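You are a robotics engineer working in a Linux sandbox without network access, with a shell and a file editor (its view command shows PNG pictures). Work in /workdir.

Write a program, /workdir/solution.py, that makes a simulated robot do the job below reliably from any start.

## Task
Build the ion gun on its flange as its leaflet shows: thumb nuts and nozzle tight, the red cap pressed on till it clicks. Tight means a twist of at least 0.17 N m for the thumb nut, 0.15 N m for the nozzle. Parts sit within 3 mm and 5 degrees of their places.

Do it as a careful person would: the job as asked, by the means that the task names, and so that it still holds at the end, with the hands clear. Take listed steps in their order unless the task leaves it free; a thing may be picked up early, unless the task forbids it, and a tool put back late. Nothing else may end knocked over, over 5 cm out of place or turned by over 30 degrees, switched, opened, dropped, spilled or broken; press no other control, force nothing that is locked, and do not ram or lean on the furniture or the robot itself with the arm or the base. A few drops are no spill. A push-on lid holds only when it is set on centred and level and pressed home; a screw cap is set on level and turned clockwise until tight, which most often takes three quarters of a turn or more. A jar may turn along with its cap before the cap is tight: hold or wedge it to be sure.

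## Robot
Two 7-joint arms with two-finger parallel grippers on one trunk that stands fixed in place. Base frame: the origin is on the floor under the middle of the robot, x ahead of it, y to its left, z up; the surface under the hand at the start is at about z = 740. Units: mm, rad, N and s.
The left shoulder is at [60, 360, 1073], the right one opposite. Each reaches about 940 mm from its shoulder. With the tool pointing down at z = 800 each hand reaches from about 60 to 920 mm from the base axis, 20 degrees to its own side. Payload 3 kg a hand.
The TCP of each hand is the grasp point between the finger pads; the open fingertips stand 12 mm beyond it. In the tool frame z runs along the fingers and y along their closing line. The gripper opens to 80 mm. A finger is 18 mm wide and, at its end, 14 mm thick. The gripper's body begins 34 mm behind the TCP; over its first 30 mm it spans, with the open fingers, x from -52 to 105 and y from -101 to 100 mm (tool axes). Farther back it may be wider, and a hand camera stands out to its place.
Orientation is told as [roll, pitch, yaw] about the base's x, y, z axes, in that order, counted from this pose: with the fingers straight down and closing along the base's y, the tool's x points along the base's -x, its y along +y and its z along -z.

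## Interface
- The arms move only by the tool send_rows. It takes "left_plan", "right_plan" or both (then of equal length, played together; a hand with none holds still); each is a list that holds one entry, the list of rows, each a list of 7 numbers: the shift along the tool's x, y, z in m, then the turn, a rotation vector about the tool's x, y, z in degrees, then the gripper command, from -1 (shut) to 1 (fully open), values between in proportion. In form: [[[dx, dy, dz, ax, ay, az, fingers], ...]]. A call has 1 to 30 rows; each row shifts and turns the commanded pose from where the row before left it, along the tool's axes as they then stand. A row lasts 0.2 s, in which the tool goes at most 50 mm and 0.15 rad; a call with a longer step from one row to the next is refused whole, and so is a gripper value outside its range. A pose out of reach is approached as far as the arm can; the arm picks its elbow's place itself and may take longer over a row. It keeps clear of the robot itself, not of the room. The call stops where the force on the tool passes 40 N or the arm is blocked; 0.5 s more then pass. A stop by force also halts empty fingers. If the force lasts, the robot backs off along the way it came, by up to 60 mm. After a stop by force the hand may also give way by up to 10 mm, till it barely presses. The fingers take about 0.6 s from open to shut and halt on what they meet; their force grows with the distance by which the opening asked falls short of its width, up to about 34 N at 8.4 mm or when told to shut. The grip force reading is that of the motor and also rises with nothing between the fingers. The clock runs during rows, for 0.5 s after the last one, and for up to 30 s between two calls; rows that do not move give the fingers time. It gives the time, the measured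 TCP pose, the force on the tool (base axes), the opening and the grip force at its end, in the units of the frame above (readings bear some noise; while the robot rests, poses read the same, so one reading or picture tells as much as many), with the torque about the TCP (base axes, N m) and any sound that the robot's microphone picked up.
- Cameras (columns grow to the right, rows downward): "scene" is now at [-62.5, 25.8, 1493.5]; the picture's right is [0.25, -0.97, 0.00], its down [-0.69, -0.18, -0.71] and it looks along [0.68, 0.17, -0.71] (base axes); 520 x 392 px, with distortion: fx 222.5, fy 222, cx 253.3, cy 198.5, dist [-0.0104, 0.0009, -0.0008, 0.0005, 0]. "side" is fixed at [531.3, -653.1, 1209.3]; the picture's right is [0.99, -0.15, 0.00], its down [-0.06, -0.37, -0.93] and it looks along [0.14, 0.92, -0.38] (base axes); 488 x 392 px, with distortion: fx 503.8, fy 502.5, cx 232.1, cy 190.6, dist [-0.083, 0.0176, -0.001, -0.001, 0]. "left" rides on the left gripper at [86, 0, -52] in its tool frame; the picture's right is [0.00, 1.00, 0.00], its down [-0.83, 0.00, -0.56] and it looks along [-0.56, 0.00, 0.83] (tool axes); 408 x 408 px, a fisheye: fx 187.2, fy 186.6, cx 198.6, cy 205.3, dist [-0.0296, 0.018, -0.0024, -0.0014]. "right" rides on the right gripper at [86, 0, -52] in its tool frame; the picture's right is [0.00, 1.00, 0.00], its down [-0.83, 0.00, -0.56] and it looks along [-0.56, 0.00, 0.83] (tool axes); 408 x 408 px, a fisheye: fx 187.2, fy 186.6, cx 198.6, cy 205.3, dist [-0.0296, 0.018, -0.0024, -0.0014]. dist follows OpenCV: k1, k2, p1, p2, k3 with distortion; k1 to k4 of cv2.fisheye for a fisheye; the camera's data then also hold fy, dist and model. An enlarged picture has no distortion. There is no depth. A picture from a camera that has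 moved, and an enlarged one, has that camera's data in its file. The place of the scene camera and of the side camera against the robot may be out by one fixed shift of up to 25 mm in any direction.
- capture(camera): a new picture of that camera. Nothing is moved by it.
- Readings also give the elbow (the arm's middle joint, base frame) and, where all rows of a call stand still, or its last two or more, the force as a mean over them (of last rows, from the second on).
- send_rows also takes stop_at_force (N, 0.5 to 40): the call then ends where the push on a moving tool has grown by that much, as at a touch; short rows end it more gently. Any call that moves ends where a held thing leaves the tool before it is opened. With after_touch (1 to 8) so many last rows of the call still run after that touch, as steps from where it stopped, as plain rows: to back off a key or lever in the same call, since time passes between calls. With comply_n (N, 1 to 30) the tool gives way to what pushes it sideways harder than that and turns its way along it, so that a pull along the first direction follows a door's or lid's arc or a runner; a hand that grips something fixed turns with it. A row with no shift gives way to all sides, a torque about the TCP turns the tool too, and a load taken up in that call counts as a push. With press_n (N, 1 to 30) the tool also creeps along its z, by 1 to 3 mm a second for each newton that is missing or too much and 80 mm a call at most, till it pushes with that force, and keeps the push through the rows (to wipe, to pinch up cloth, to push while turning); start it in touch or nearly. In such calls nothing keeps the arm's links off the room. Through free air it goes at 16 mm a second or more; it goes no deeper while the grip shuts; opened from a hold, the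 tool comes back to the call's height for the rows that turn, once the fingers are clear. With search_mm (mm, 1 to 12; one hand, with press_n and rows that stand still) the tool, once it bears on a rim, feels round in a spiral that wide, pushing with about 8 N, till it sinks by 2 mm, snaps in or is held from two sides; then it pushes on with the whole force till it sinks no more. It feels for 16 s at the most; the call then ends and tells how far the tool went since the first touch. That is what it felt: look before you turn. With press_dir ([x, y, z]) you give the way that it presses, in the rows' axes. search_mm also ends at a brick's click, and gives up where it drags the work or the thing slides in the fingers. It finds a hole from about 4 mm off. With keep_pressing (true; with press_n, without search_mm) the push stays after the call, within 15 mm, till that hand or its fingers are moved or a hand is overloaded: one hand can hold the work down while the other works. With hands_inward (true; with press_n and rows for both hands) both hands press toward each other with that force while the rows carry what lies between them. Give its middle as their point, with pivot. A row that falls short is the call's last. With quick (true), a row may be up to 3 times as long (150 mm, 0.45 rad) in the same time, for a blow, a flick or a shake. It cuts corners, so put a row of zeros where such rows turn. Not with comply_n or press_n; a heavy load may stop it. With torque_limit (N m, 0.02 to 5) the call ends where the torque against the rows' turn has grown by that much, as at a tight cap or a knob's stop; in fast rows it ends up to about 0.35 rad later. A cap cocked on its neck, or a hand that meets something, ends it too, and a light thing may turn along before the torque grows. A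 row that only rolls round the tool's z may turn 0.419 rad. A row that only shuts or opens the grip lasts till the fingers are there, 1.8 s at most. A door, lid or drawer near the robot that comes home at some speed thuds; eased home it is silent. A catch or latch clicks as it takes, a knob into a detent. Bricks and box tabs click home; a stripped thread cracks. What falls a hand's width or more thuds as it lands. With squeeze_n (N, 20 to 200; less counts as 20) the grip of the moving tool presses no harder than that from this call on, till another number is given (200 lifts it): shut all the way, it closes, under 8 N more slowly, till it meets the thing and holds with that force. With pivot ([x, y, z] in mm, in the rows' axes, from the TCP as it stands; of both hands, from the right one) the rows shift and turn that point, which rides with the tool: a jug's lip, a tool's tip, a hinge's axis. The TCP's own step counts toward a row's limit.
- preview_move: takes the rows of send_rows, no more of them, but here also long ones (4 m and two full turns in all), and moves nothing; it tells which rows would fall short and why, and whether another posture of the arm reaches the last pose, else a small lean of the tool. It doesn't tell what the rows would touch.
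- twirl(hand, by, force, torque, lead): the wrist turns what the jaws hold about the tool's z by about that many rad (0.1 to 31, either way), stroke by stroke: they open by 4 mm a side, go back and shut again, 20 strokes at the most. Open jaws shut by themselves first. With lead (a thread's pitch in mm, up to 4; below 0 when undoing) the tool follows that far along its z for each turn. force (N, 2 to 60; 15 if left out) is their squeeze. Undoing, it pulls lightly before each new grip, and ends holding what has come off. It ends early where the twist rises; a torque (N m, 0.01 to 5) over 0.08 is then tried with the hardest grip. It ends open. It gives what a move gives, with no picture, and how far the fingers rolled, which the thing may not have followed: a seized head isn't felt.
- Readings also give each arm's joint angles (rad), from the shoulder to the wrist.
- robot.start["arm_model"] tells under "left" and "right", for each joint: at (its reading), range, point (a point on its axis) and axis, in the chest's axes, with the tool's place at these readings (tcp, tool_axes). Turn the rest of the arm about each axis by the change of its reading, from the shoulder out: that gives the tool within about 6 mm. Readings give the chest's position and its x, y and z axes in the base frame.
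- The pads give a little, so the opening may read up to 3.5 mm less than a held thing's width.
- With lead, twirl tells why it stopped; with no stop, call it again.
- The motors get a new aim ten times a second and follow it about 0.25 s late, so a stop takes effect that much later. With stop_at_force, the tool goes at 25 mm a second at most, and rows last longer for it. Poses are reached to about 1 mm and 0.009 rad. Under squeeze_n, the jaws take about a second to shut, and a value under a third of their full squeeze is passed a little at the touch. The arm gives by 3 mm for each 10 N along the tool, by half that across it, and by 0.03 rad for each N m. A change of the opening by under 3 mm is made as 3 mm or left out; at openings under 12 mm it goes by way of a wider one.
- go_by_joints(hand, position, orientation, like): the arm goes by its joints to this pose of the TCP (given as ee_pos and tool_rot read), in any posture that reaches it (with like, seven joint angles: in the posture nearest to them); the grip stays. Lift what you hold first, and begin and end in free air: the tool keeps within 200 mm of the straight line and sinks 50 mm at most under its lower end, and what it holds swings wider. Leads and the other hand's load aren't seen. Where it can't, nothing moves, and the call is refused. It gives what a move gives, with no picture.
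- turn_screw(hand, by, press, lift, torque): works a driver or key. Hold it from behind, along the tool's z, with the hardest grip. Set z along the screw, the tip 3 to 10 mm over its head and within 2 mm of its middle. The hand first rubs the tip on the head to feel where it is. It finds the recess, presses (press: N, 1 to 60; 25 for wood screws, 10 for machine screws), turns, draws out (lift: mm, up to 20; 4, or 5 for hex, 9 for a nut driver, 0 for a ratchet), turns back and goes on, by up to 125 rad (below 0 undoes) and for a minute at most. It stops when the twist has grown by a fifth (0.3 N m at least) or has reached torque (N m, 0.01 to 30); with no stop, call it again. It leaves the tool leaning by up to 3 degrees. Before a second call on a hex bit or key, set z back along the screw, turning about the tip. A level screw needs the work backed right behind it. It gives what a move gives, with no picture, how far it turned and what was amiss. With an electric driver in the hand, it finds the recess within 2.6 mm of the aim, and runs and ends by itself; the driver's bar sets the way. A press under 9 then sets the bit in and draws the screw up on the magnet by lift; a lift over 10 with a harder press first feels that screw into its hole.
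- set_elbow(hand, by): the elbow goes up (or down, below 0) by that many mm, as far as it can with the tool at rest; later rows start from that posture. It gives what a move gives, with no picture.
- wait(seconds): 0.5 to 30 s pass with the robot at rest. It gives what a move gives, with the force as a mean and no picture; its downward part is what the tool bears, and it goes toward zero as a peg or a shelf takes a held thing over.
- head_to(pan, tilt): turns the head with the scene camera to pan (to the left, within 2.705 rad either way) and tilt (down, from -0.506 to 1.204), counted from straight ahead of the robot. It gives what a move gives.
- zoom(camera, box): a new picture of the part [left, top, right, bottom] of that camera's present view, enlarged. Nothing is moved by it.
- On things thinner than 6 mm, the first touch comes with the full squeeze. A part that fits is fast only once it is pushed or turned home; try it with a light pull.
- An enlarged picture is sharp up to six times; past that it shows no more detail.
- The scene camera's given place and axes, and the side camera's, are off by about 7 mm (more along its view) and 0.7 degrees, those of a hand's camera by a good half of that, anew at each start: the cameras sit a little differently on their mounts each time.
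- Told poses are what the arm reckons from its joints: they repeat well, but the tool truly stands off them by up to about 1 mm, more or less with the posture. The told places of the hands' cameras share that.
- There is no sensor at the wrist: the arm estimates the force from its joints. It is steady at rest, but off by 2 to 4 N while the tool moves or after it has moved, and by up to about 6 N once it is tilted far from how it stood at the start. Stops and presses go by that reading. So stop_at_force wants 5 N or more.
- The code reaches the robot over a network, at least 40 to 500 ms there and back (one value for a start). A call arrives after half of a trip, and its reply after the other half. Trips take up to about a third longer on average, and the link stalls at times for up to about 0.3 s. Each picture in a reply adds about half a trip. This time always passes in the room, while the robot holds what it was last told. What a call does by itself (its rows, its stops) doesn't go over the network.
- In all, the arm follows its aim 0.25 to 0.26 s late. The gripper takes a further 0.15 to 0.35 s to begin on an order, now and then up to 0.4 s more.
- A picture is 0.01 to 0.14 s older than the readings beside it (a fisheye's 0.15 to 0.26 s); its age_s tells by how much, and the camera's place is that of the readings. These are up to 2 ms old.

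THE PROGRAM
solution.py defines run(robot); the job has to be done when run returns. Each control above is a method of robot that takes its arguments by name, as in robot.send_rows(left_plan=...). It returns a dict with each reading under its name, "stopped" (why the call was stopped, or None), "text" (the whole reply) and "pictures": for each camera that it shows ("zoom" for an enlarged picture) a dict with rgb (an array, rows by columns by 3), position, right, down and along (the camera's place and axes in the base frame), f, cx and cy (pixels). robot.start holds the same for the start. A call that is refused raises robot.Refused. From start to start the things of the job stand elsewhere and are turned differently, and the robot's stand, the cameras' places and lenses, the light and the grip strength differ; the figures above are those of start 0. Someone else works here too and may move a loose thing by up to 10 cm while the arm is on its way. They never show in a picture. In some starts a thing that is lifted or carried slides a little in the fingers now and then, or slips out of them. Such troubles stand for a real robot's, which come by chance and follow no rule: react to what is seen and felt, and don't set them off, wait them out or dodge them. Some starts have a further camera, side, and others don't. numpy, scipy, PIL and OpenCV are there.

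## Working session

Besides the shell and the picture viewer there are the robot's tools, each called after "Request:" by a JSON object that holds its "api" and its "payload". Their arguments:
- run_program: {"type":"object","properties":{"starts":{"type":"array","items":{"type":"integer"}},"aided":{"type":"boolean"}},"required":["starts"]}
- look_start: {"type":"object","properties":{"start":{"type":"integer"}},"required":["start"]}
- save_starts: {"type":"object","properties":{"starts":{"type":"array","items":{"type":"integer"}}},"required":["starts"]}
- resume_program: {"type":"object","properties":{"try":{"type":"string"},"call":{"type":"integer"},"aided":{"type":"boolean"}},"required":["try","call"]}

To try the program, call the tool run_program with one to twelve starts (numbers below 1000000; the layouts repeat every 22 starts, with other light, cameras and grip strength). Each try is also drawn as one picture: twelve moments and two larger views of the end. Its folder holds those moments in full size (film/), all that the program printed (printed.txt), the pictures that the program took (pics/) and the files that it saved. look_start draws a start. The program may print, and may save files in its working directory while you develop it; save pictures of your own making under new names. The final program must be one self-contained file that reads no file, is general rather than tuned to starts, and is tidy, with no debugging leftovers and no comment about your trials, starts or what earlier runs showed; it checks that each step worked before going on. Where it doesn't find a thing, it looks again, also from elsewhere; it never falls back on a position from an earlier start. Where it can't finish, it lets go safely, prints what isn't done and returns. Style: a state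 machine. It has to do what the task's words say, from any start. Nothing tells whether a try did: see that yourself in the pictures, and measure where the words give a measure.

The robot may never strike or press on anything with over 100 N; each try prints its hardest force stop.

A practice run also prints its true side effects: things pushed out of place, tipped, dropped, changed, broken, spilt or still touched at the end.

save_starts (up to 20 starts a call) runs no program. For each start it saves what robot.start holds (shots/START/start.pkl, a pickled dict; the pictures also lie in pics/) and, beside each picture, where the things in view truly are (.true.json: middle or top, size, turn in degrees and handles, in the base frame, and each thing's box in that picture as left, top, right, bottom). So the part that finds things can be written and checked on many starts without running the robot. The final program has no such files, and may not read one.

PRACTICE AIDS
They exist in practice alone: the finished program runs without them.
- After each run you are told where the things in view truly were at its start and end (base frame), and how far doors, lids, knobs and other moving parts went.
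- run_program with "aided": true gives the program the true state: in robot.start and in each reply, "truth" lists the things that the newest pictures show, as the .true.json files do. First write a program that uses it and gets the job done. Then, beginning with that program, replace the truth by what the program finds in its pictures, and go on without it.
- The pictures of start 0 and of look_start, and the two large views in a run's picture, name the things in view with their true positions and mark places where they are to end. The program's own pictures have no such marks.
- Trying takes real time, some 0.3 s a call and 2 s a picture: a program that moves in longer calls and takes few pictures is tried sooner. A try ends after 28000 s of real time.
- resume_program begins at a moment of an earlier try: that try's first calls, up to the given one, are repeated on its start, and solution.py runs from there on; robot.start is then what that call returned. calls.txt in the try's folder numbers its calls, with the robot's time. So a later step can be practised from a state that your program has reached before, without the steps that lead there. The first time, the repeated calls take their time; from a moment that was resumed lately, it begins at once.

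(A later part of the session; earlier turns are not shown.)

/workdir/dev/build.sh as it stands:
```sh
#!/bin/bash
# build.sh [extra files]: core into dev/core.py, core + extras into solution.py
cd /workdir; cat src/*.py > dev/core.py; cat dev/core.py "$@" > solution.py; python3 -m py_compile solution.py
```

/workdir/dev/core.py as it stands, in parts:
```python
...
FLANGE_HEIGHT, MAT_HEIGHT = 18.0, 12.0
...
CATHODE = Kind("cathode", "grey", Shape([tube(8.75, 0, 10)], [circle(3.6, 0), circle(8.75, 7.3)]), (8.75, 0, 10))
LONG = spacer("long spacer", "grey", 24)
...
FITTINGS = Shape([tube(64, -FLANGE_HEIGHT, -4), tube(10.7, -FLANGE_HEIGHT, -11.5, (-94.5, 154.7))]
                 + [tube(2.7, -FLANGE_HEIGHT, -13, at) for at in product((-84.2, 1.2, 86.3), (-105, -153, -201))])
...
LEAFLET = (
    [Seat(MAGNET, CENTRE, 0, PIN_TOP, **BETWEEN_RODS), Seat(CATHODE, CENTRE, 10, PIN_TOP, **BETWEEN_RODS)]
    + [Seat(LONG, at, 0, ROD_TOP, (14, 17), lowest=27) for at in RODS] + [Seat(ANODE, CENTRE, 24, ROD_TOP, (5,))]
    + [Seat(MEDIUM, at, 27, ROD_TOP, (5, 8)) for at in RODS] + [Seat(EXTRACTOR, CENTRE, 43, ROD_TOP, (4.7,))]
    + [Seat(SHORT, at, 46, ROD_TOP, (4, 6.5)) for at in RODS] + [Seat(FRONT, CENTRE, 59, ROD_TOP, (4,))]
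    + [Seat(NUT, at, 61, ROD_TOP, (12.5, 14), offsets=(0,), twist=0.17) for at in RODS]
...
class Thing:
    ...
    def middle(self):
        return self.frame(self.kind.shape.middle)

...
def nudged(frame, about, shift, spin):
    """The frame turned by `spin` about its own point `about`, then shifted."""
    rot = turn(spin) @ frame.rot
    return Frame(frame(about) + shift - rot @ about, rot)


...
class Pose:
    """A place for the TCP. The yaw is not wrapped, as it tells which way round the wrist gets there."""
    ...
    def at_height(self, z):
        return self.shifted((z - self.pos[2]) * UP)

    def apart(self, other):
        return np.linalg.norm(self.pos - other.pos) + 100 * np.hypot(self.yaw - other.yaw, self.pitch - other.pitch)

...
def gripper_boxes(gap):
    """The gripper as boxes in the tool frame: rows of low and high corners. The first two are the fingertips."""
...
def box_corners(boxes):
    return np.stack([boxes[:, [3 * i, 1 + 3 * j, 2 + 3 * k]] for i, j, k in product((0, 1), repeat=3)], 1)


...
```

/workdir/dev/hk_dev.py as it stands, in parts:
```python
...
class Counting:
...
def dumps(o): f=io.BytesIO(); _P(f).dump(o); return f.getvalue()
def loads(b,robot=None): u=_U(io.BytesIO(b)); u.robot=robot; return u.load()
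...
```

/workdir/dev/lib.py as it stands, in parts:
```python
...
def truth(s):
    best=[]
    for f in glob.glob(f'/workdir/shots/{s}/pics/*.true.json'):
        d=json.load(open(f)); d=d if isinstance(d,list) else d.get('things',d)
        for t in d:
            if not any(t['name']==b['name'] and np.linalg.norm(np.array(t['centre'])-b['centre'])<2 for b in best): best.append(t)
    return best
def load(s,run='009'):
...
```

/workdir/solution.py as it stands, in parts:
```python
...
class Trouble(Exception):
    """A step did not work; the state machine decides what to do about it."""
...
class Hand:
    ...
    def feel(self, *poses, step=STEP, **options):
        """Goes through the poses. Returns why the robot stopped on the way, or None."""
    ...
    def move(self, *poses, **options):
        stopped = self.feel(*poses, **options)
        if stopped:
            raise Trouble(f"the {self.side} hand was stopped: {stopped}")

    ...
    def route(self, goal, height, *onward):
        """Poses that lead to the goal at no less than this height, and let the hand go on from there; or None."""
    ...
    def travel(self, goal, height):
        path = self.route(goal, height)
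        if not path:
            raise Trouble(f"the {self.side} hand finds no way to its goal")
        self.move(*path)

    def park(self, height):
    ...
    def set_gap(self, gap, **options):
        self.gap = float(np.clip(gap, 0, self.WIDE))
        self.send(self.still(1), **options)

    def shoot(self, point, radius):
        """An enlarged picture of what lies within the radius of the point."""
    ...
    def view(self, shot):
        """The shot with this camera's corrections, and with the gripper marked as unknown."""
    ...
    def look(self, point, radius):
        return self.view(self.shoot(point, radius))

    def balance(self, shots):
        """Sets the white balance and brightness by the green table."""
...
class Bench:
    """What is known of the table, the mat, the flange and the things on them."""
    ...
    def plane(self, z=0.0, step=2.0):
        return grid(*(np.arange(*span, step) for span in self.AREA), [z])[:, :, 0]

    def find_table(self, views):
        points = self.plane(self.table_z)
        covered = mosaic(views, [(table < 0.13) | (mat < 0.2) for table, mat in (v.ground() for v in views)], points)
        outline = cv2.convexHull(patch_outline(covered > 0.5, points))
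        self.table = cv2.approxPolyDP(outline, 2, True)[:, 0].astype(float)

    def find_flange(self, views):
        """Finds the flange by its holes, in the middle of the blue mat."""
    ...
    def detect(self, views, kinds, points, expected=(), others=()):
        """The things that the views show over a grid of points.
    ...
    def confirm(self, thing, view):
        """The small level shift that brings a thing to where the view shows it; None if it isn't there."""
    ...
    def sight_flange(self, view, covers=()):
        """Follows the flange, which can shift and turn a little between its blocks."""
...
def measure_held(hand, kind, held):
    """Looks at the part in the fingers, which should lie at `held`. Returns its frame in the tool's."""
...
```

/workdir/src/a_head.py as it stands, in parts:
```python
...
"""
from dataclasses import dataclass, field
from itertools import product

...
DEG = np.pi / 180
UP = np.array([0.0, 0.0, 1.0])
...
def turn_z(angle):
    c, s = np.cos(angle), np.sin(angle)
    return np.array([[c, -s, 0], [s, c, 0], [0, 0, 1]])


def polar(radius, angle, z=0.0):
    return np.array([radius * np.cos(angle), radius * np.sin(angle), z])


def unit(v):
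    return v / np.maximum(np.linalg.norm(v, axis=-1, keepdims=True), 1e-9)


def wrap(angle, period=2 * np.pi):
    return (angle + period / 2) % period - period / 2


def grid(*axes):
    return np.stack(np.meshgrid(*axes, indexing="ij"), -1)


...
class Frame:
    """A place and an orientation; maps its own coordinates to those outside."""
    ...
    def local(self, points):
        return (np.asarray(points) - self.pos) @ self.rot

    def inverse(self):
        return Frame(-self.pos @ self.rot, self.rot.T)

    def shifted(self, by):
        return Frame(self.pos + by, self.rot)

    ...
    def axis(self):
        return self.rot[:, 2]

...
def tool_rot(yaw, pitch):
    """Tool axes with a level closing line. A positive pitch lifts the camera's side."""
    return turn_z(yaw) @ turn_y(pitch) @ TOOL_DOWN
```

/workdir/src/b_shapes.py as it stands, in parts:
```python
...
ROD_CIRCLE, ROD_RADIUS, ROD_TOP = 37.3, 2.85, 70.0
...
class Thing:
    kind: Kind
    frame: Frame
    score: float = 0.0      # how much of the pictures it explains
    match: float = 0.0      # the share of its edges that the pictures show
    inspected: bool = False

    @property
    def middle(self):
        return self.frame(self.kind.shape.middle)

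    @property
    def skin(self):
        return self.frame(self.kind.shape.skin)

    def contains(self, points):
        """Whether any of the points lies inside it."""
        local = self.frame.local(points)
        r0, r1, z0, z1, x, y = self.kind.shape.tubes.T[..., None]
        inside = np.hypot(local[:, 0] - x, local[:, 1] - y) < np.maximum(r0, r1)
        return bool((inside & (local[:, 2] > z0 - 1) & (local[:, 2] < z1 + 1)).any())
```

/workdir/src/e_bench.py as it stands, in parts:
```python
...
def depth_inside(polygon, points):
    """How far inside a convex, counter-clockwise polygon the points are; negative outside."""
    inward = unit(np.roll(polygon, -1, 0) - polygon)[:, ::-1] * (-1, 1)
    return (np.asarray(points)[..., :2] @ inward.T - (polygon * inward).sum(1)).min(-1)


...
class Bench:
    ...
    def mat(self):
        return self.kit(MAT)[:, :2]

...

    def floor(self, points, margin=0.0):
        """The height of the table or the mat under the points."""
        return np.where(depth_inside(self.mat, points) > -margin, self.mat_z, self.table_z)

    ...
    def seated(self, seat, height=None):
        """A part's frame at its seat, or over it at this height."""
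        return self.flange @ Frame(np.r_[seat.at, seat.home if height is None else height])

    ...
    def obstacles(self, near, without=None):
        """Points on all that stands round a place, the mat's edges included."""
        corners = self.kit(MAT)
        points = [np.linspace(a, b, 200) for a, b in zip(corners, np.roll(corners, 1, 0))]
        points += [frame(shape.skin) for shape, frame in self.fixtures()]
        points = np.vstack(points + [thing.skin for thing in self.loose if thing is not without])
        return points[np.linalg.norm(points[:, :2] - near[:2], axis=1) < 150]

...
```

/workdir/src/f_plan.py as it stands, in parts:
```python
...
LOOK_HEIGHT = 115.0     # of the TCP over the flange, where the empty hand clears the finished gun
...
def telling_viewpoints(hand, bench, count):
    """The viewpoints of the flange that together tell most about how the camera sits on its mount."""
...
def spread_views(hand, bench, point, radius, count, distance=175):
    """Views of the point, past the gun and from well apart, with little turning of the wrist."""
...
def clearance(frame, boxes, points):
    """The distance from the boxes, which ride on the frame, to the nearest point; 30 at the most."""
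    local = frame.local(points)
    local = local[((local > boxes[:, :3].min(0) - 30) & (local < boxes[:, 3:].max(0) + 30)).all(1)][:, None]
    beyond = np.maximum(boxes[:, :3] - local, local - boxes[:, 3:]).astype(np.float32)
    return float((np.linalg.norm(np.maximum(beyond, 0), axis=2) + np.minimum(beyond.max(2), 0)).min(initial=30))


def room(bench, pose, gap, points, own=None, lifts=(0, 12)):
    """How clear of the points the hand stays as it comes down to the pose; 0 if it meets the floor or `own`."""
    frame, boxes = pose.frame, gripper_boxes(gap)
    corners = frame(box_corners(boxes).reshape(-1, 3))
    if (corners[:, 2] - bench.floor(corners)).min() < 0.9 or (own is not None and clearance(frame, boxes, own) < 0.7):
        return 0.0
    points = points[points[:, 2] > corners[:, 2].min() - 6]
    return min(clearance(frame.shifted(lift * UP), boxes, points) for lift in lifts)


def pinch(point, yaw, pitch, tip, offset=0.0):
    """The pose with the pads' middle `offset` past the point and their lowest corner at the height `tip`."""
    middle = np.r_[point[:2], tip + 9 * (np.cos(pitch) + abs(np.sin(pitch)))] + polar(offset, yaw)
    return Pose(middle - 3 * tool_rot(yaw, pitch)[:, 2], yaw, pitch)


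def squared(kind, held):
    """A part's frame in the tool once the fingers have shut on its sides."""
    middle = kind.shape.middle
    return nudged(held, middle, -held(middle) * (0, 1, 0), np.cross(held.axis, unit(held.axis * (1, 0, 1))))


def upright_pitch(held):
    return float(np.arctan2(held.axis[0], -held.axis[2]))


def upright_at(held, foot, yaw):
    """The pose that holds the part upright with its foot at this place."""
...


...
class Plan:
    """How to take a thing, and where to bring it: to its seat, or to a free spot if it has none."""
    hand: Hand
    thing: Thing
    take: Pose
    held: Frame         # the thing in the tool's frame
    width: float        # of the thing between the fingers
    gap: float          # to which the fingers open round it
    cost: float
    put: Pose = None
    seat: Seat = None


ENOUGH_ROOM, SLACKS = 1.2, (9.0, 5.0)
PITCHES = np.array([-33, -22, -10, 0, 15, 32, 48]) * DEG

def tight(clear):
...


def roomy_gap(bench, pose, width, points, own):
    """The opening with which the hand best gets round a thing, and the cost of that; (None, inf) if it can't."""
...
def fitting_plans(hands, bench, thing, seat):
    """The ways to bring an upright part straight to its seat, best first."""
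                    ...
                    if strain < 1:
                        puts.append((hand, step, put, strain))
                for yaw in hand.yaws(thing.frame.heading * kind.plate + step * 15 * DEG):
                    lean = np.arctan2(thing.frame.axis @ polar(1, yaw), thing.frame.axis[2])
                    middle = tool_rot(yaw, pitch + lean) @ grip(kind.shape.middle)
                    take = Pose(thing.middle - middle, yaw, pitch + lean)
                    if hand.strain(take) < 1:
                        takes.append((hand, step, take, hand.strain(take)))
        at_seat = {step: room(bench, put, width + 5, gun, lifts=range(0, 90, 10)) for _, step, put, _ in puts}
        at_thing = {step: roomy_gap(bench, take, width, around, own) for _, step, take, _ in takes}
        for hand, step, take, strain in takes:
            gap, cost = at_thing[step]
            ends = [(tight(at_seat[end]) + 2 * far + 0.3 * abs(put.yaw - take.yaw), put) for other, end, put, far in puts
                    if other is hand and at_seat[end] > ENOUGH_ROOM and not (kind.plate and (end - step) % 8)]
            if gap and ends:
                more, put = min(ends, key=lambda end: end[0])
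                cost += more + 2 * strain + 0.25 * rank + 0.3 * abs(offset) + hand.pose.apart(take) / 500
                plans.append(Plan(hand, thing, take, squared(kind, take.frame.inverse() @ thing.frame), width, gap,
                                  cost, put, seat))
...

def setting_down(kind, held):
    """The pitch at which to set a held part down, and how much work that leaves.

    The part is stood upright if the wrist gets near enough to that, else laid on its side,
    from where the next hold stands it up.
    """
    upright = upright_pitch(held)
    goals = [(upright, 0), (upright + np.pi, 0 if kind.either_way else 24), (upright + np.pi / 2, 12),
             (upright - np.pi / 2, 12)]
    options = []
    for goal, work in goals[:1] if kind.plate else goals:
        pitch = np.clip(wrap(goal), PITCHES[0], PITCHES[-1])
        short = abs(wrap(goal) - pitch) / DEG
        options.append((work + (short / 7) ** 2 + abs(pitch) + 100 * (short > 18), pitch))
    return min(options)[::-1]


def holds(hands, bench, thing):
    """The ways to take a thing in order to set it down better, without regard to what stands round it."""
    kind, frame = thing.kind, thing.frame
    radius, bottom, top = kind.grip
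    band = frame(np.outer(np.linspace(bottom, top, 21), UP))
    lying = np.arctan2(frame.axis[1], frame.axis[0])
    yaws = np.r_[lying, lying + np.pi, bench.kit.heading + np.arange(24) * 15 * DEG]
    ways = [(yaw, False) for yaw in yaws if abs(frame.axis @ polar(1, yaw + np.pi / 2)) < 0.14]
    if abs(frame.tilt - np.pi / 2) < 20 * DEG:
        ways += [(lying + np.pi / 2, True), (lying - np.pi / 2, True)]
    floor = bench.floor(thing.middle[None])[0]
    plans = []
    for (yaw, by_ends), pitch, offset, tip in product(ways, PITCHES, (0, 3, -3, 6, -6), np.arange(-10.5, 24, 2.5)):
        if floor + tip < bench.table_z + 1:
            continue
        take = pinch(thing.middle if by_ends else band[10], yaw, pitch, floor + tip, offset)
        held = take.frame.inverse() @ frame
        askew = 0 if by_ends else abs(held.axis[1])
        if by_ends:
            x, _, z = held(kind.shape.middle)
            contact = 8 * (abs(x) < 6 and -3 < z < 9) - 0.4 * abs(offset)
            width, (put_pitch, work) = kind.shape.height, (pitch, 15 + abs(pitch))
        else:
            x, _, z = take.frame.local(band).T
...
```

```bash
cd /workdir && python3 - <<'EOF'
def sub(path,a,b,n=1):
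    s=open(path).read(); assert a in s,(path,a); s=s.replace(a,b) if n==0 else s.replace(a,b,n); open(path,'w').write(s)
F='src/f_plan.py'
s=open(F).read(); a=s.index('def setting_down')
s=s[:a]+'''def setting_down(kind, held):
    """The pitch at which to set a held part down, the cost of that, and the quarter turns that are then left to do.

    The part is stood upright if the wrist gets near enough to that, else laid on its side,
    from where the next hold stands it up.
    """
    upright = upright_pitch(held)
    goals = [(upright, 0), (upright + np.pi, 0 if kind.either_way else 2), (upright + np.pi / 2, 1),
             (upright - np.pi / 2, 1)]
    options = []
    for goal, left in goals[:1] if kind.plate else goals:
        pitch = np.clip(wrap(goal), PITCHES[0], PITCHES[-1])
        short = abs(wrap(goal) - pitch) / DEG
        options.append((pitch, 12 * left + (short / 7) ** 2 + abs(pitch) + 100 * (short > 18), left))
    return min(options, key=lambda option: option[1])


def holds(hands, bench, thing):
    """The ways to take a thing in order to set it down better, without regard to what stands round it.

    Each one's `put` is meant for a spot at the origin.
    """
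    kind, frame = thing.kind, thing.frame
    radius, bottom, top = kind.grip
    band = frame(np.outer(np.linspace(bottom, top, 21), UP))
    lying = np.arctan2(frame.axis[1], frame.axis[0])
    yaws = np.r_[lying, lying + np.pi, bench.kit.heading + np.arange(24) * 15 * DEG]
    ways = [(yaw, False) for yaw in yaws if abs(frame.axis @ polar(1, yaw + np.pi / 2)) < 0.14]
    if abs(frame.tilt - np.pi / 2) < 20 * DEG:
        ways += [(lying + np.pi / 2, True), (lying - np.pi / 2, True)]
    floor = bench.floor(thing.middle[None])[0]
    tips = [tip for tip in floor + np.arange(-10.5, 24, 2.5) if tip > bench.table_z + 1]
    plans = []
    for (yaw, by_ends), pitch in product(ways, PITCHES):
        rough = Pose(thing.middle, yaw, pitch)
        arms = [(hand, way, strain) for hand in hands for way in hand.yaws(yaw)
                if (strain := hand.strain(Pose(rough.pos, way, pitch))) < 1]
        for offset, tip in product((0, 3, -3, 6, -6), tips if arms else ()):
            take = pinch(thing.middle if by_ends else band[10], yaw, pitch, tip, offset)
            held = take.frame.inverse() @ frame
            x, _, z = (held(kind.shape.middle) if by_ends else take.frame.local(band)).T
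            if by_ends:
                contact = 8 * (abs(x) < 6 and -3 < z < 9) - 0.4 * abs(offset)
            else:
                contact = ((np.abs(x) < 8.2) & (z > -5.2) & (z < 11.2)).mean() * (top - bottom)
            if contact < 4.5:
                continue
            if by_ends:
                width, (put_pitch, cost, left) = kind.shape.height, (pitch, 15 + abs(pitch), 1)
            else:
                width, askew, held = 2 * radius, abs(held.axis[1]), squared(kind, held)
                put_pitch, cost, left = setting_down(kind, held)
                cost += 20 * askew
            rot = tool_rot(0, put_pitch)
            lowest = (held(kind.shape.corners) @ rot[2]).min()
            drop = max(0.4, 1.6 + lowest - (box_corners(gripper_boxes(width)) @ rot[2]).min())
            if drop > 7 or cost > 100:
                continue
            put = Pose(np.r_[-(rot @ held(kind.shape.middle))[:2], drop - lowest], 0, put_pitch)
            cost += 0.7 * drop + 0.8 * max(0, 9 - contact) + abs(pitch) + 0.1 * abs(offset)
            for hand, way, strain in arms:
                pose = Pose(take.pos, way, pitch)
                plans.append(Plan(hand, thing, pose, held, width, 0, cost + 2 * strain + hand.pose.apart(pose) / 500,
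                                  put, turns_left=left))
    return sorted(plans, key=lambda plan: plan.cost)


def free_spots(bench, thing, mover, fitters):
    """Places on the mat where the mover can set a thing down and one of the fitters can take it, best first."""
    spots = bench.kit(grid(np.arange(-120, 121, 12), np.arange(-300, 301, 12), [-FLANGE_HEIGHT]).reshape(-1, 3))
    points = np.vstack([bench.kit(FITTINGS.skin)] + [other.skin for other in bench.loose if other is not thing])
    free = np.minimum(cKDTree(points[:, :2]).query(spots[:, :2])[0], depth_inside(bench.mat, spots) - 5)
    free -= thing.kind.shape.size
    good = (free > 6) & (np.linalg.norm(spots - bench.flange.pos, axis=1) > 130)
    costs = []
    for spot, clear in zip(spots[good], free[good]):
        pose = Pose(spot + 20 * UP)
        strain = max(mover.strain(pose), min(hand.strain(pose) for hand in fitters))
        costs.append(150 / clear + 6 * strain ** 2 + spot[0] / 100 + np.linalg.norm(spot - thing.middle) / 300)
    chosen = []
    for spot in spots[good][np.argsort(costs)]:
        if len(chosen) < 8 and all(np.linalg.norm(spot - other) > 35 for other in chosen):
            chosen.append(spot)
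    return chosen


def at_rest(bench, kind, frame):
    """Where a part that is let go at this frame settles on the mat."""
    shape = kind.shape
    frame = nudged(frame, shape.middle, np.zeros(3), wrap(frame.tilt, np.pi / 2) * unit(np.cross(frame.axis, UP)))
    if kind.either_way and frame.axis[2] < -0.5:
        frame = Frame(frame.pos)
    return Thing(kind, frame.shifted((bench.mat_z - frame(shape.corners)[:, 2].min()) * UP))


def strain_to_stand(hands, thing):
    """The least strain with which a hand can take a lying part so as to stand it up."""
    heading = np.arctan2(thing.frame.axis[1], thing.frame.axis[0])
    ways = [(heading, PITCHES[-1]), (heading + np.pi, PITCHES[0])]
    ways += [(yaw + np.pi, pitch) for yaw, pitch in ways if thing.kind.either_way]
    return min(hand.strain(Pose(thing.middle, way, pitch)) for yaw, pitch in ways for hand in hands
               for way in hand.yaws(yaw))


def placed(hands, bench, plan, spot):
    """The plan with the best pose over the spot for letting go, or None."""
    points, options = bench.obstacles(spot, plan.thing), []
    for yaw in np.arange(-210, 121, 30) * DEG * plan.hand.outward:
        put = Pose(spot + turn_z(yaw) @ plan.put.pos, yaw, plan.put.pitch)
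        strain = max(plan.hand.strain(put), plan.hand.strain(put.at_height(bench.travel_z)))
        if strain < 0.9 and (clear := room(bench, put, plan.width + 14, points)) > 4:
            if plan.turns_left == 1:
                strain += 2 * strain_to_stand(hands, at_rest(bench, plan.thing.kind, put.frame @ plan.held))
            options.append((3 * tight(clear) + 3 * strain + 0.3 * abs(yaw - plan.take.yaw), put))
    return replace(plan, put=min(options, key=lambda option: option[0])[1]) if options else None


def moving_plans(hands, bench, thing, fitters, turns_left=2):
    """The ways to bring a thing to a free spot with no more than so many quarter turns left to do, best first."""
    around, own, plans = bench.obstacles(thing.middle, thing), thing.skin, []
    for plan in holds(hands, bench, thing):
        if len(plans) > 5 and plan.cost > sorted(other.cost for other in plans)[5]:
            break
        if plan.turns_left <= turns_left:
            plan.gap, cost = roomy_gap(bench, plan.take, plan.width, around, own)
            plan.cost += cost
            plans += [plan] * bool(plan.gap)
    plans = sorted(plans, key=lambda plan: plan.cost)[:6]
    spots = {hand: free_spots(bench, thing, hand, fitters) for hand in {plan.hand for plan in plans}}
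    pairs = [(plan.cost + rank, plan, spot) for plan in plans for rank, spot in enumerate(spots[plan.hand])]
    return filter(None, (placed(hands, bench, *pair[1:]) for pair in sorted(pairs, key=lambda pair: pair[0])))


def plans_toward(hands, bench, thing, seat, turns_left=2):
    """The next steps that bring a thing to its seat, best first. A move counts if there is a way on from its end."""
    yield from fitting_plans(hands, bench, thing, seat)[:12]
    if turns_left < 0:
        return
    over_seat = Pose(bench.seated(seat, seat.home + 20).pos, 0, seat.pitches[0] * DEG)
    fitters = [hand for hand in hands if hand.strain(over_seat) <= max(0.8, min(h.strain(over_seat) for h in hands))]
    for plan in islice(moving_plans(hands, bench, thing, fitters, turns_left), 4 + 4 * turns_left):
        moved = at_rest(bench, thing.kind, plan.put.frame @ plan.held)
        if any(plans_toward(hands, bench.with_loose(thing, moved), moved, seat, plan.turns_left - 1)):
            yield plan


def in_the_way(hands, bench, thing, seat):
    """The neighbours of a thing that can't be taken: first one without which it could be, then the nearest."""
    near = sorted((other for other in bench.loose if other is not thing),
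                  key=lambda other: np.linalg.norm(other.middle - thing.middle))
    near = [other for other in near[:4] if np.linalg.norm(other.middle - thing.middle) < 130]
    yield from (other for other in near if any(plans_toward(hands, bench.with_loose(other), thing, seat)))
    yield from near
'''
open(F,'w').write(s)
sub(F,'''    seat: Seat = None
''','''    seat: Seat = None
    turns_left: int = 0     # quarter turns until the thing stands upright, once it is put down
''')
sub('src/a_head.py','''from dataclasses import dataclass, field
from itertools import product''','''from copy import copy
from dataclasses import dataclass, field, replace
from itertools import islice, product''')
sub('src/e_bench.py','''    def floor(self, points, margin=0.0):''','''    def with_loose(self, gone, *new):
        """The bench as it would be without one thing, and with others."""
        bench = copy(self)
        bench.loose = [thing for thing in self.loose if thing is not gone] + list(new)
        return bench

    def floor(self, points, margin=0.0):''')
EOF
cat > dev/t_plan.py <<'EOF'
from lib import *
for s in map(int,sys.argv[1:]):
    D,H,b,views=load(s); tr=truth(s); hands=list(H.values())
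    b.loose=[Thing(KN[n],Frame(p,R),sc,m) for n,p,R,sc,m in pickle.load(open(f'/tmp/things{s}.pkl','rb'))]
    for t in b.loose:
        for x in tr:
            if x['name']=='long spacer' and t.kind is CATHODE and np.linalg.norm(x['centre']-t.middle)<9: t.kind=LONG; t.frame=Frame(np.array(x['centre'])-12*UP)
    print('start',s,b.flange.pos); t00=time.process_time(); moves=0
    for seat in LEAFLET:
        t=max((t for t in b.loose if t.kind is seat.kind),key=lambda t:t.score); log=f'{t.kind.name[:10]:10s}{b.flange.local(t.middle)[:2].round()} t{t.frame.tilt/DEG:.0f} '; t0=time.process_time()
        for n in range(6):
            p=next(plans_toward(hands,b,t,seat),None)
            if not p:
                for o in in_the_way(hands,b,t,seat):
                    p=next(moving_plans(hands,b,o,hands),None)
                    if p: log+='ASIDE '+o.kind.name; break
            if not p: log+='STUCK'; break
            if p.seat: log+=f'FIT {p.hand.side[0]}'; break
            u=p.thing; f=p.put.frame@p.held; drop=f(u.kind.shape.corners)[:,2].min()-b.mat_z; u.frame=at_rest(b,u.kind,f).frame; moves+=1
            log+=f'{p.hand.side[0]} {"E" if abs(p.held.axis[1])>.5 else ""}p{p.take.pitch/DEG:.0f}>{p.put.pitch/DEG:.0f} d{drop:.0f} t{u.frame.tilt/DEG:.0f}|'
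        if n>1 or 'STUCK' in log or 'ASIDE' in log or time.process_time()-t0>8 or len(sys.argv)==2: print(' ',log,round(time.process_time()-t0))
        b.loose.remove(t); b.built.append(seat)
    print(' time',round(time.process_time()-t00),'moves',moves,flush=True)
EOF
dev/build.sh && cd dev && (OMP_NUM_THREADS=1 timeout 570 python3 t_plan.py 1 2 6 7 8 > /tmp/pa.txt 2>&1 & OMP_NUM_THREADS=1 timeout 570 python3 t_plan.py 10 12 15 17 18 19 > /tmp/pb.txt 2>&1; wait; cat /tmp/pa.txt /tmp/pb.txt | cut -c1-170)
```

```text
start 1 [699.66 118.27 769.84]
  medium spa[ 152. -175.] t0 ASIDE thumb nutr p-22>-22 d0 t0|r p48>48 d0 t0|FIT l 10
  aperture i[  1. 330.] t172 l p48>-33 d4 t90|l p48>-33 d3 t0|FIT l 2
  nozzle    [ -96. -122.] t90 l p0>-0 d0 t90|l p48>-33 d0 t0|FIT l 6
  red cap   [-148.   14.] t0 FIT l 25
 time 80 moves 12
start 2 [698.74  34.4  771.28]
  thumb nut [  56. -360.] t180 r p48>-33 d3 t90|l p48>-33 d0 t0|FIT l 12
  aperture i[-120.  299.] t180 l p-33>48 d4 t90|l p-33>48 d3 t0|FIT l 4
  nozzle    [-155.  -71.] t86 l Ep0>0 d0 t90|l p-33>48 d0 t0|FIT l 1
  red cap   [ -84. -153.] t0 FIT r 13
 time 53 moves 9
start 6 [710.81  10.99 771.04]
  thumb nut [ 161. -335.] t180 r p48>-33 d3 t90|r p48>-33 d0 t0|FIT r 2
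  aperture i[-62. 336.] t160 l p-10>48 d0 t90|l p-33>48 d3 t0|FIT l 3
  nozzle    [-94. -89.] t90 r p0>-0 d0 t90|r p48>-33 d0 t0|FIT r 4
  red cap   [-145. -216.] t0 FIT r 23
 time 55 moves 10
start 7 [691.82 109.28 771.2 ]
  nozzle    [-151.  107.] t90 l Ep0>0 d0 t90|l p48>-33 d0 t0|FIT l 1
  red cap   [-144.   -5.] t0 FIT l 26
 time 59 moves 8
start 8 [708.72  50.63 770.29]
  nozzle    [-152.  -42.] t90 l Ep0>0 d0 t90|l p-33>48 d0 t0|FIT l 1
  red cap   [-117.  245.] t8 l p0>8 d0 t0|FIT l 25
 time 61 moves 12
start 10 [698.55 -30.6  770.16]
  aperture i[-173.  196.] t180 l p48>-33 d7 t90|l p48>-33 d3 t0|FIT l 3
  nozzle    [-168. -274.] t100 r p-10>-0 d0 t90|r p-33>48 d0 t0|FIT r 1
  red cap   [-47.  89.] t180 l p-33>48 d0 t90|l p48>-33 d2 t0|FIT l 40
 time 63 moves 6
start 12 [735.24  89.1  771.68]
  red cap   [  9. 287.] t180 l p-33>48 d2 t90|l p48>-33 d2 t0|FIT l 33
 time 65 moves 9
start 15 [703.99 123.8  770.88]
  cathode   [ -86. -116.] t14 r p0>12 d0 t0|FIT l 12
  long space[ 151. -150.] t12 ASIDE medium spacerr p-22>-22 d0 t0|STUCK 0
  nozzle    [-107.   90.] t90 l p32>32 d0 t90|l p-33>48 d0 t0|FIT l 4
  red cap   [-142. -105.] t0 l p0>0 d0 t0|FIT l 51
 time 104 moves 12
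start 17 [728.08  14.76 770.08]
  ring magne[-140.  243.] t41 l p0>41 d1 t0|FIT l 9
  nozzle    [-165. -160.] t90 l Ep0>0 d0 t90|l p-33>48 d0 t0|FIT l 2
  red cap   [ -71. -114.] t0 FIT l 14
 time 45 moves 6
start 18 [730.2   82.43 771.28]
  cathode   [-146. -141.] t90 r p0>0 d0 t90|r p48>-33 d4 t0|FIT l 8
  aperture i[-152.  108.] t0 ASIDE nozzlel p-33>46 d0 t90|FIT l 8
  nozzle    [ 12. 144.] t90 l p0>0 d0 t90|l p-33>48 d0 t0|FIT l 9
  red cap   [-59. 200.] t180 l p-33>48 d2 t90|l p-33>48 d2 t0|FIT l 35
 time 95 moves 14
start 19 [706.71 126.8  770.16]
  cathode   [-154. -161.] t180 r p48>-33 d6 t90|l p-33>48 d7 t0|FIT l 10
  aperture i[-105.  217.] t180 l p-33>48 d4 t90|l p-33>48 d3 t0|FIT l 7
  red cap   [-145.   43.] t0 FIT l 24
 time 68 moves 11
```

```bash
cd /workdir && python3 - <<'EOF'
def sub(path,a,b,n=1):
    s=open(path).read(); assert a in s,(path,a); s=s.replace(a,b) if n==0 else s.replace(a,b,n); open(path,'w').write(s)
F='src/f_plan.py'
sub(F,'''    points = points[points[:, 2] > corners[:, 2].min() - 6]
    return min(clearance(frame.shifted(lift * UP), boxes, points) for lift in lifts)
''','''    points, least = points[points[:, 2] > corners[:, 2].min() - 6], np.inf
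    for lift in lifts:
        if least > 0:
            least = min(least, clearance(frame.shifted(lift * UP), boxes, points))
    return least
''')
sub(F,'''        at_seat = {step: room(bench, put, width + 5, gun, lifts=range(0, 90, 10)) for _, step, put, _ in puts}
        at_thing = {step: roomy_gap(bench, take, width, around, own) for _, step, take, _ in takes}
''','''        at_seat = {step: room(bench, put, width + LET_GO, gun, lifts=range(0, 90, 10))
                   for step, put in {step: put for _, step, put, _ in puts}.items()}
        if max(at_seat.values(), default=0) <= ENOUGH_ROOM:
            continue
        at_thing = {step: roomy_gap(bench, take, width, around, own)
                    for step, take in {step: take for _, step, take, _ in takes}.items()}
''')
sub(F,'''ENOUGH_ROOM, SLACKS = 1.2, (9.0, 5.0)
''','''ENOUGH_ROOM = 1.2
SLACKS, LET_GO = (9.0, 5.0), 5.0    # by which the fingers open wider than a part: to take it, and at its seat
''')
EOF
cat > src/g_job.py <<'EOF'


# --------------------------------------------------------------------------- the job

TOUCH = 15      # the force that ends a guarded move


class Job:
    """The state machine. Each state is a method that returns the next one, or None at the end."""
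    SETBACKS, SURVEYS, MOVES = 10, 3, 10    # at the most, for one part

    def __init__(self, robot):
        self.robot, self.bench = robot, Bench()
        self.hands = [Hand(robot, "left"), Hand(robot, "right")]
        self.hand = self.hands[0]       # the one at work; the other is parked
        self.thing = self.plan = None
        self.lost_at = None             # where a thing was last known that is no longer there
        self.calibrated = self.holding = False
        self.setbacks = self.surveys = self.moves = 0

    @property
    def to_do(self):
        return LEAFLET[len(self.bench.built):]

    @property
    def seat(self):
        return self.to_do[0]

    @property
    def kinds(self):
        return list(dict.fromkeys(seat.kind for seat in self.to_do))

    def run(self, state):
        while state:
            try:
                state = state()
            except (Trouble, self.robot.Refused) as trouble:
                print(f"Setback: {trouble}")
                self.setbacks += 1
                state = self.recover if self.setbacks <= self.SETBACKS + 3 else None
        self.report()

    # ---- helpers

    def use(self, hand):
        for other in self.hands:
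            if other is not hand:
                other.park(self.bench.travel_z)
        self.hand = hand

    def nearest_hand(self, point):
        pose = Pose(point + 100 * UP)
        return min(self.hands, key=lambda hand: max(hand.strain(pose), 0.5) + 0.3 * (hand is not self.hand))

    def look_round(self, point, radius, count, distance):
        """Looks at a place from several sides, and renews what is known of the things there."""
        bench = self.bench
        self.use(self.nearest_hand(point))
        views = spread_views(self.hand, bench, point, radius + 22, count, distance)
        if len(views) < 2:
            raise Trouble("found no way to look at a place from two sides")
        near = [thing for thing in bench.loose if np.linalg.norm((thing.middle - point)[:2]) < radius]
        others = [thing for thing in bench.loose if thing not in near]
        offsets = np.arange(-radius, radius + 1, 1.0 if radius < 80 else 2.0)
        found = bench.detect(views, self.kinds, point + grid(offsets, offsets, [0])[:, :, 0], near, others)
        bench.loose = others + found
        return found

    def feasible(self, plans):
        """The first plan that its arm can follow from end to end."""
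        height = self.bench.travel_z
        for plan in islice(plans, 30):
            self.use(plan.hand)
            onward = plan.take.at_height(height), plan.put.at_height(height), plan.put
            if plan.hand.route(plan.take, height, *onward):
                return plan
        return None

    def lift(self):
        """Takes the hand straight up, slowly at first."""
        hand, height = self.hand, self.bench.travel_z
        if hand.pose.pos[2] < height - 20:
            hand.move(hand.pose.shifted(16 * UP), step=8.1)
        hand.move(hand.pose.at_height(max(hand.pose.pos[2], height)))

    def check_grip(self):
        name, width = self.plan.thing.kind.name, self.hand.width
        if not -3.5 < width - self.plan.width < 1.5:
            raise Trouble(f"the fingers are {width:.1f} mm apart, which doesn't fit the {name}")

    def let_go(self, slack):
        self.hand.set_gap(self.plan.width + slack)
        self.holding = False
        self.lift()

    def report(self):
        for seat in self.to_do:
            print(f"Not done: {seat.kind.name}")
        if not self.to_do:
            print("The ion gun is built.")

    # ---- finding the parts

    def survey(self):
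        """Photographs the whole bench, from other places each time."""
        bench, shots = self.bench, {}
        self.surveys += 1
        ahead, aside = [(0, 0), (40, 60), (-30, -50)][(self.surveys + self.setbacks - 1) % 3]
        for hand, stations in zip(self.hands, ((160, 320, 480, 640), (0, -160, -320, -480))):
            self.use(hand)
            shots[hand] = []
            for y in np.array(stations) + aside:
                hand.gap = hand.WIDE
                path = hand.route(Pose(np.array([630.0 + ahead, y, 1020]), 0, 0.1), bench.travel_z)
                if path:
                    hand.move(*path)
                    shots[hand] += [hand.shoot(np.array([x, y + side, bench.mat_z]), radius)
                                    for x, radius in ((615, 115), (800, 135)) for side in (-80, 80)]
            hand.balance(shots[hand])
        if not self.calibrated:
            bench.find_flange([hand.view(shot) for hand in self.hands for shot in shots[hand]])
            self.calibrate()
        views = [hand.view(shot) for hand in self.hands for shot in shots[hand]]
        bench.find_table(views)
        bench.loose = bench.detect(views, self.kinds, bench.plane(), bench.loose)
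        return self.choose

    def calibrate(self):
        bench = self.bench
        for hand in sorted(self.hands, key=lambda hand: -hand.strain(Pose(bench.flange.pos + 100 * UP))):
            self.use(hand)
            shots = []
            for pose in telling_viewpoints(hand, bench, 8):
                path = hand.route(pose, bench.flange.pos[2] + LOOK_HEIGHT)
                if path:
                    hand.move(*path)
                    shots.append(hand.shoot(bench.flange.pos, 70))
            flange = calibrate(hand, bench, shots)
        bench.flange = bench.kit = flange
        self.calibrated = True

    def choose(self):
        """Picks the thing to work on: of the kind that is due, and as easy to take as can be."""
        if not self.to_do:
            return self.finish
        things = [thing for thing in self.bench.loose if thing.kind is self.seat.kind]
        if not things:
            return self.search
        if self.thing not in things:
            self.thing = max(things, key=lambda thing: thing.match - 0.2 * thing.frame.tilt - thing.failures)
        return self.decide if self.thing.inspected else self.inspect

    def search(self):
        """Looks for a missing part: where one went astray, among the doubtful things, then everywhere."""
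        if self.lost_at is not None:
            point, self.lost_at = self.lost_at, None
            self.look_round(point, 115, 3, 240)
            return self.choose
        loose, wanted = self.bench.loose, [seat.kind for seat in self.to_do]
        surplus = [thing for thing in loose if not thing.inspected
                   and sum(other.kind is thing.kind for other in loose) > wanted.count(thing.kind)]
        if surplus:
            self.thing = min(surplus, key=lambda thing: thing.match + (thing.kind.colour != self.seat.kind.colour))
            return self.inspect
        return self.survey if self.surveys < self.SURVEYS else self.finish

    def inspect(self):
        """Has a close look at the thing in hand, to be sure what it is and how it lies."""
        bench, old = self.bench, self.thing
        bench.loose.remove(old)
        size = old.kind.shape.size
        found = self.look_round(old.middle, max(32, size), 3, 175)
        away = [np.linalg.norm((thing.middle - old.middle)[:2]) for thing in found]
        for thing, distance in zip(found, away):
            thing.inspected = distance < 20
        same = [k for k, thing in enumerate(found) if thing.kind is old.kind]
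        if same:
            self.thing = found[min(same, key=away.__getitem__)]
            self.thing.failures = old.failures
        elif not any(thing.inspected for thing in found):
            self.lost_at = old.middle
            return self.search if old.match > 0.6 else self.choose
        return self.choose

    # ---- handling them

    def decide(self):
        """Plans the next step with the thing; if others are in its way, one of those is moved first."""
        bench, thing, seat = self.bench, self.thing, self.seat
        self.moves += 1
        if self.moves > self.MOVES + self.setbacks:
            return self.finish
        self.plan = self.feasible(plans_toward(self.hands, bench, thing, seat))
        for other in () if self.plan else in_the_way(self.hands, bench, thing, seat):
            if not other.inspected:
                self.thing = other
                return self.inspect
            self.plan = self.feasible(moving_plans(self.hands, bench, other, self.hands))
            if self.plan:
                break
        if not self.plan:
            thing.failures += 1
            raise Trouble(f"found no way to take the {thing.kind.name}")
        return self.take

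    def take(self):
        bench, plan, hand = self.bench, self.plan, self.hand
        thing = plan.thing
        hand.gap = plan.gap
        hand.travel(plan.take.shifted((thing.skin[:, 2].max() + 28 - plan.take.pos[2]) * UP), bench.travel_z)
        shift = bench.confirm(thing, hand.look(thing.middle, thing.kind.shape.size + 10))
        if shift is None:
            raise Trouble(f"the {thing.kind.name} is no longer where it was")
        hand.move(plan.take.shifted(shift), step=8, stop_at_force=TOUCH)
        hand.set_gap(0)
        self.check_grip()
        self.holding = True
        bench.loose.remove(thing)
        self.lift()
        self.check_grip()
        return self.aim if plan.seat else self.set_down

    def set_down(self):
        bench, plan, hand = self.bench, self.plan, self.hand
        hand.travel(plan.put.shifted(18 * UP), bench.travel_z)
        self.check_grip()
        hand.feel(plan.put, step=4, stop_at_force=8)
        self.thing = at_rest(bench, plan.thing.kind, hand.frame @ plan.held)
        self.thing.match, self.thing.failures = 1.0, plan.thing.failures
        bench.loose.append(self.thing)
        self.let_go(14)
        return self.inspect

    # ---- building

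    def over_seat(self, height):
        """The pose that holds the part upright over its seat, with its foot at this height."""
        plan, flange = self.plan, self.bench.flange
        yaw = plan.put.yaw
        if plan.seat.kind.plate:
            heading = (upright_at(plan.held, flange.pos, yaw).frame @ plan.held).heading
            yaw += wrap(flange.heading - heading, 120 * DEG)
        return upright_at(plan.held, self.bench.seated(plan.seat, height).pos, yaw)

    def aim(self):
        """Measures the flange and the part in the fingers, both with the arm as it will come down."""
        bench, plan, hand = self.bench, self.plan, self.hand
        hand.travel(plan.put.at_height(bench.travel_z), bench.travel_z)
        self.check_grip()
        if not bench.sight_flange(hand.look(bench.flange.pos, 62), [(plan.seat.kind.shape, hand.frame @ plan.held)]):
            print("The flange is hard to see from here.")
        hand.move(self.over_seat(max(plan.seat.entry + 12, ROD_TOP + 12)))
        plan.held = measure_held(hand, plan.seat.kind, plan.held)
        return self.insert

    def insert(self):
        """Brings the part down onto its mate, as far as the hand can go."""
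        plan, hand, seat = self.plan, self.hand, self.seat
        tips = self.over_seat(0).frame(box_corners(gripper_boxes(plan.width)[:2]))[..., 2].min()
        end = max(seat.home + 0.3, seat.lowest + self.bench.flange.pos[2] - tips)
        hand.move(self.over_seat(max(seat.entry, ROD_TOP) + 6), step=15)
        hand.move(self.over_seat(seat.entry + 3), step=15, stop_at_force=TOUCH)
        hand.feel(self.over_seat(end), step=4, stop_at_force=TOUCH)
        self.check_grip()
        if seat.twist:
            return self.tighten
        if seat.clicks:
            return self.press
        if self.foot() > end + 3:
            raise Trouble(f"the {seat.kind.name} did not go on")
        self.let_go(LET_GO)
        return self.verify

    def foot(self):
        return self.bench.flange.local(self.hand.frame(self.plan.held.pos))[2]

    def tighten(self):
        return None

    def press(self):
        return None

    def verify(self):
        bench, seat = self.bench, self.seat
        rise = bench.rise(seat, self.hand.look(bench.seated(seat).pos + 10 * UP, seat.kind.shape.size + 18))
        if rise is None or abs(rise) > 2.5:
            raise Trouble(f"the {seat.kind.name} is not seen on its seat")
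        bench.built.append(seat)
        print(f"Fitted: {seat.kind.name}")
        self.thing = None
        self.setbacks = self.surveys = self.moves = 0
        return self.choose

    def recover(self):
        return None

    def finish(self):
        for hand in self.hands:
            hand.park(self.bench.travel_z)
        return None


def run(robot):
    job = Job(robot)
    job.run(job.survey)
EOF
sed -i 's/^    inspected: bool = False$/    inspected: bool = False\n    failures: int = 0       # tries at taking it that came to nothing/' src/b_shapes.py
cat > dev/hk_log.py <<'EOF'


# ---- dev: logging, checkpoints, resume
import time as _time
def _tag(job):
    h=job.hand; return f"[{job.robot.n} t{h.reading.get('clock',0):.0f} {h.side[0]}]"
def _d(job,t):
    return f"{t.kind.name} {t.middle.round(1)} tilt {t.frame.tilt/DEG:.0f} sc {t.score:.0f} m {t.match:.2f}"
def _wrap(owner,name,after):
    f=getattr(owner,name) if not isinstance(owner,dict) else owner[name]
    def g(*a,**k):
        r=f(*a,**k); after(r,*a,**k); return r
    g.__name__=name
    if isinstance(owner,dict): owner[name]=g
    else: setattr(owner,name,g)
_G=globals(); _J=[None]
_wrap(Bench,'detect',lambda r,b,*a,**k:[print('    saw',_d(None,t)) for t in r])
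_wrap(Bench,'confirm',lambda r,*a:print('    confirm',r))
_wrap(Bench,'sight_flange',lambda r,b,*a:print('    flange',r,b.kit.local(b.flange.pos),f'{(b.flange.heading-b.kit.heading)/DEG:.2f}'))
_wrap(Bench,'rise',lambda r,*a:print('    rise',r))
_wrap(_G,'measure_held',lambda r,h,k,held:print('    held',r(k.shape.middle)-held(k.shape.middle),Rotation.from_matrix(r.rot@held.rot.T).as_rotvec(degrees=True),'w',h.width))
_wrap(_G,'calibrate',lambda r,h,b,s:print('    cal',h.side,len(s),h.mount.pos,Rotation.from_matrix(h.mount.rot).as_rotvec(degrees=True),r.pos,round(r.heading/DEG,2)))
def _send(r,h,rows,**o):
    if r: print('    STOP',r[:110],'F',h.force,'w',h.width)
    for k,v in h.reading.items():
        if 'sound' in k or 'heard' in k or 'micro' in k: print('    SOUND',k,v)
_wrap(Hand,'send',_send)
def _plan(p,job,*a):
    if p: print(f"    plan {p.hand.side} {p.thing.kind.name} take y{p.take.yaw/DEG:.0f} p{p.take.pitch/DEG:.0f} gap {p.gap:.1f} put {p.put.pos.round()} y{p.put.yaw/DEG:.0f} p{p.put.pitch/DEG:.0f} {'FIT' if p.seat else 'left %d'%p.turns_left} held {p.held.pos}")
_wrap(Job,'feasible',_plan)
def _state(name):
    f=getattr(Job,name)
    def g(job):
        if name in CHECK and not getattr(job,'_skip',False): open(f'ck_{job.robot.n}_{name}.pkl','wb').write(dumps((job.robot.n,name,job)))
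        job._skip=False; job.robot.tag=name
        if name!='choose': print(_tag(job),name,f'cpu {_time.process_time():.0f}',f'foot {job.foot():.1f} F {job.hand.force}' if job.holding and name in('tighten','press','recover') else '')
        if STOP and STOP(job,name): return None
        return OVERRIDE.get(name,f)(job)
    g.__name__=name; setattr(Job,name,g)
CHECK={'decide','take','aim','insert','tighten','press','inspect','verify','recover','search','set_down'}; STOP=None; OVERRIDE={}; RESUME=None
for _n in 'survey choose search inspect decide take set_down aim insert tighten press verify recover finish'.split(): _state(_n)
def run(robot):
    robot=Counting(robot)
    if RESUME:
        robot.n,name,job=loads(open('/workdir/runs/'+RESUME,'rb').read(),robot); job._skip=True; state=getattr(job,name)
    else: job=Job(robot); state=job.survey
    try: job.run(state)
    finally: pickle.dump(robot.log,open('log.pkl','wb'))
EOF
dev/build.sh dev/hk_dev.py dev/hk_log.py && python3 -c "
import runpy; runpy.run_path('solution.py')" && cat runs/011_start0/calls.txt | tail -5 | cut -c1-200
```

```text
273 401.2 s send_rows
274 401.4 s zoom
275 405.5 s send_rows
276 407.3 s send_rows
277 408.8 s send_rows
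```

```bash
cd /workdir && awk '{print $4}' runs/010_start0/calls.txt | sort | uniq -c; head -3 runs/010_start0/calls.txt
```

```text
     28 preview_move
     89 send_rows
     60 zoom
1 2.9 s send_rows
2 5.4 s send_rows
3 5.7 s zoom
```

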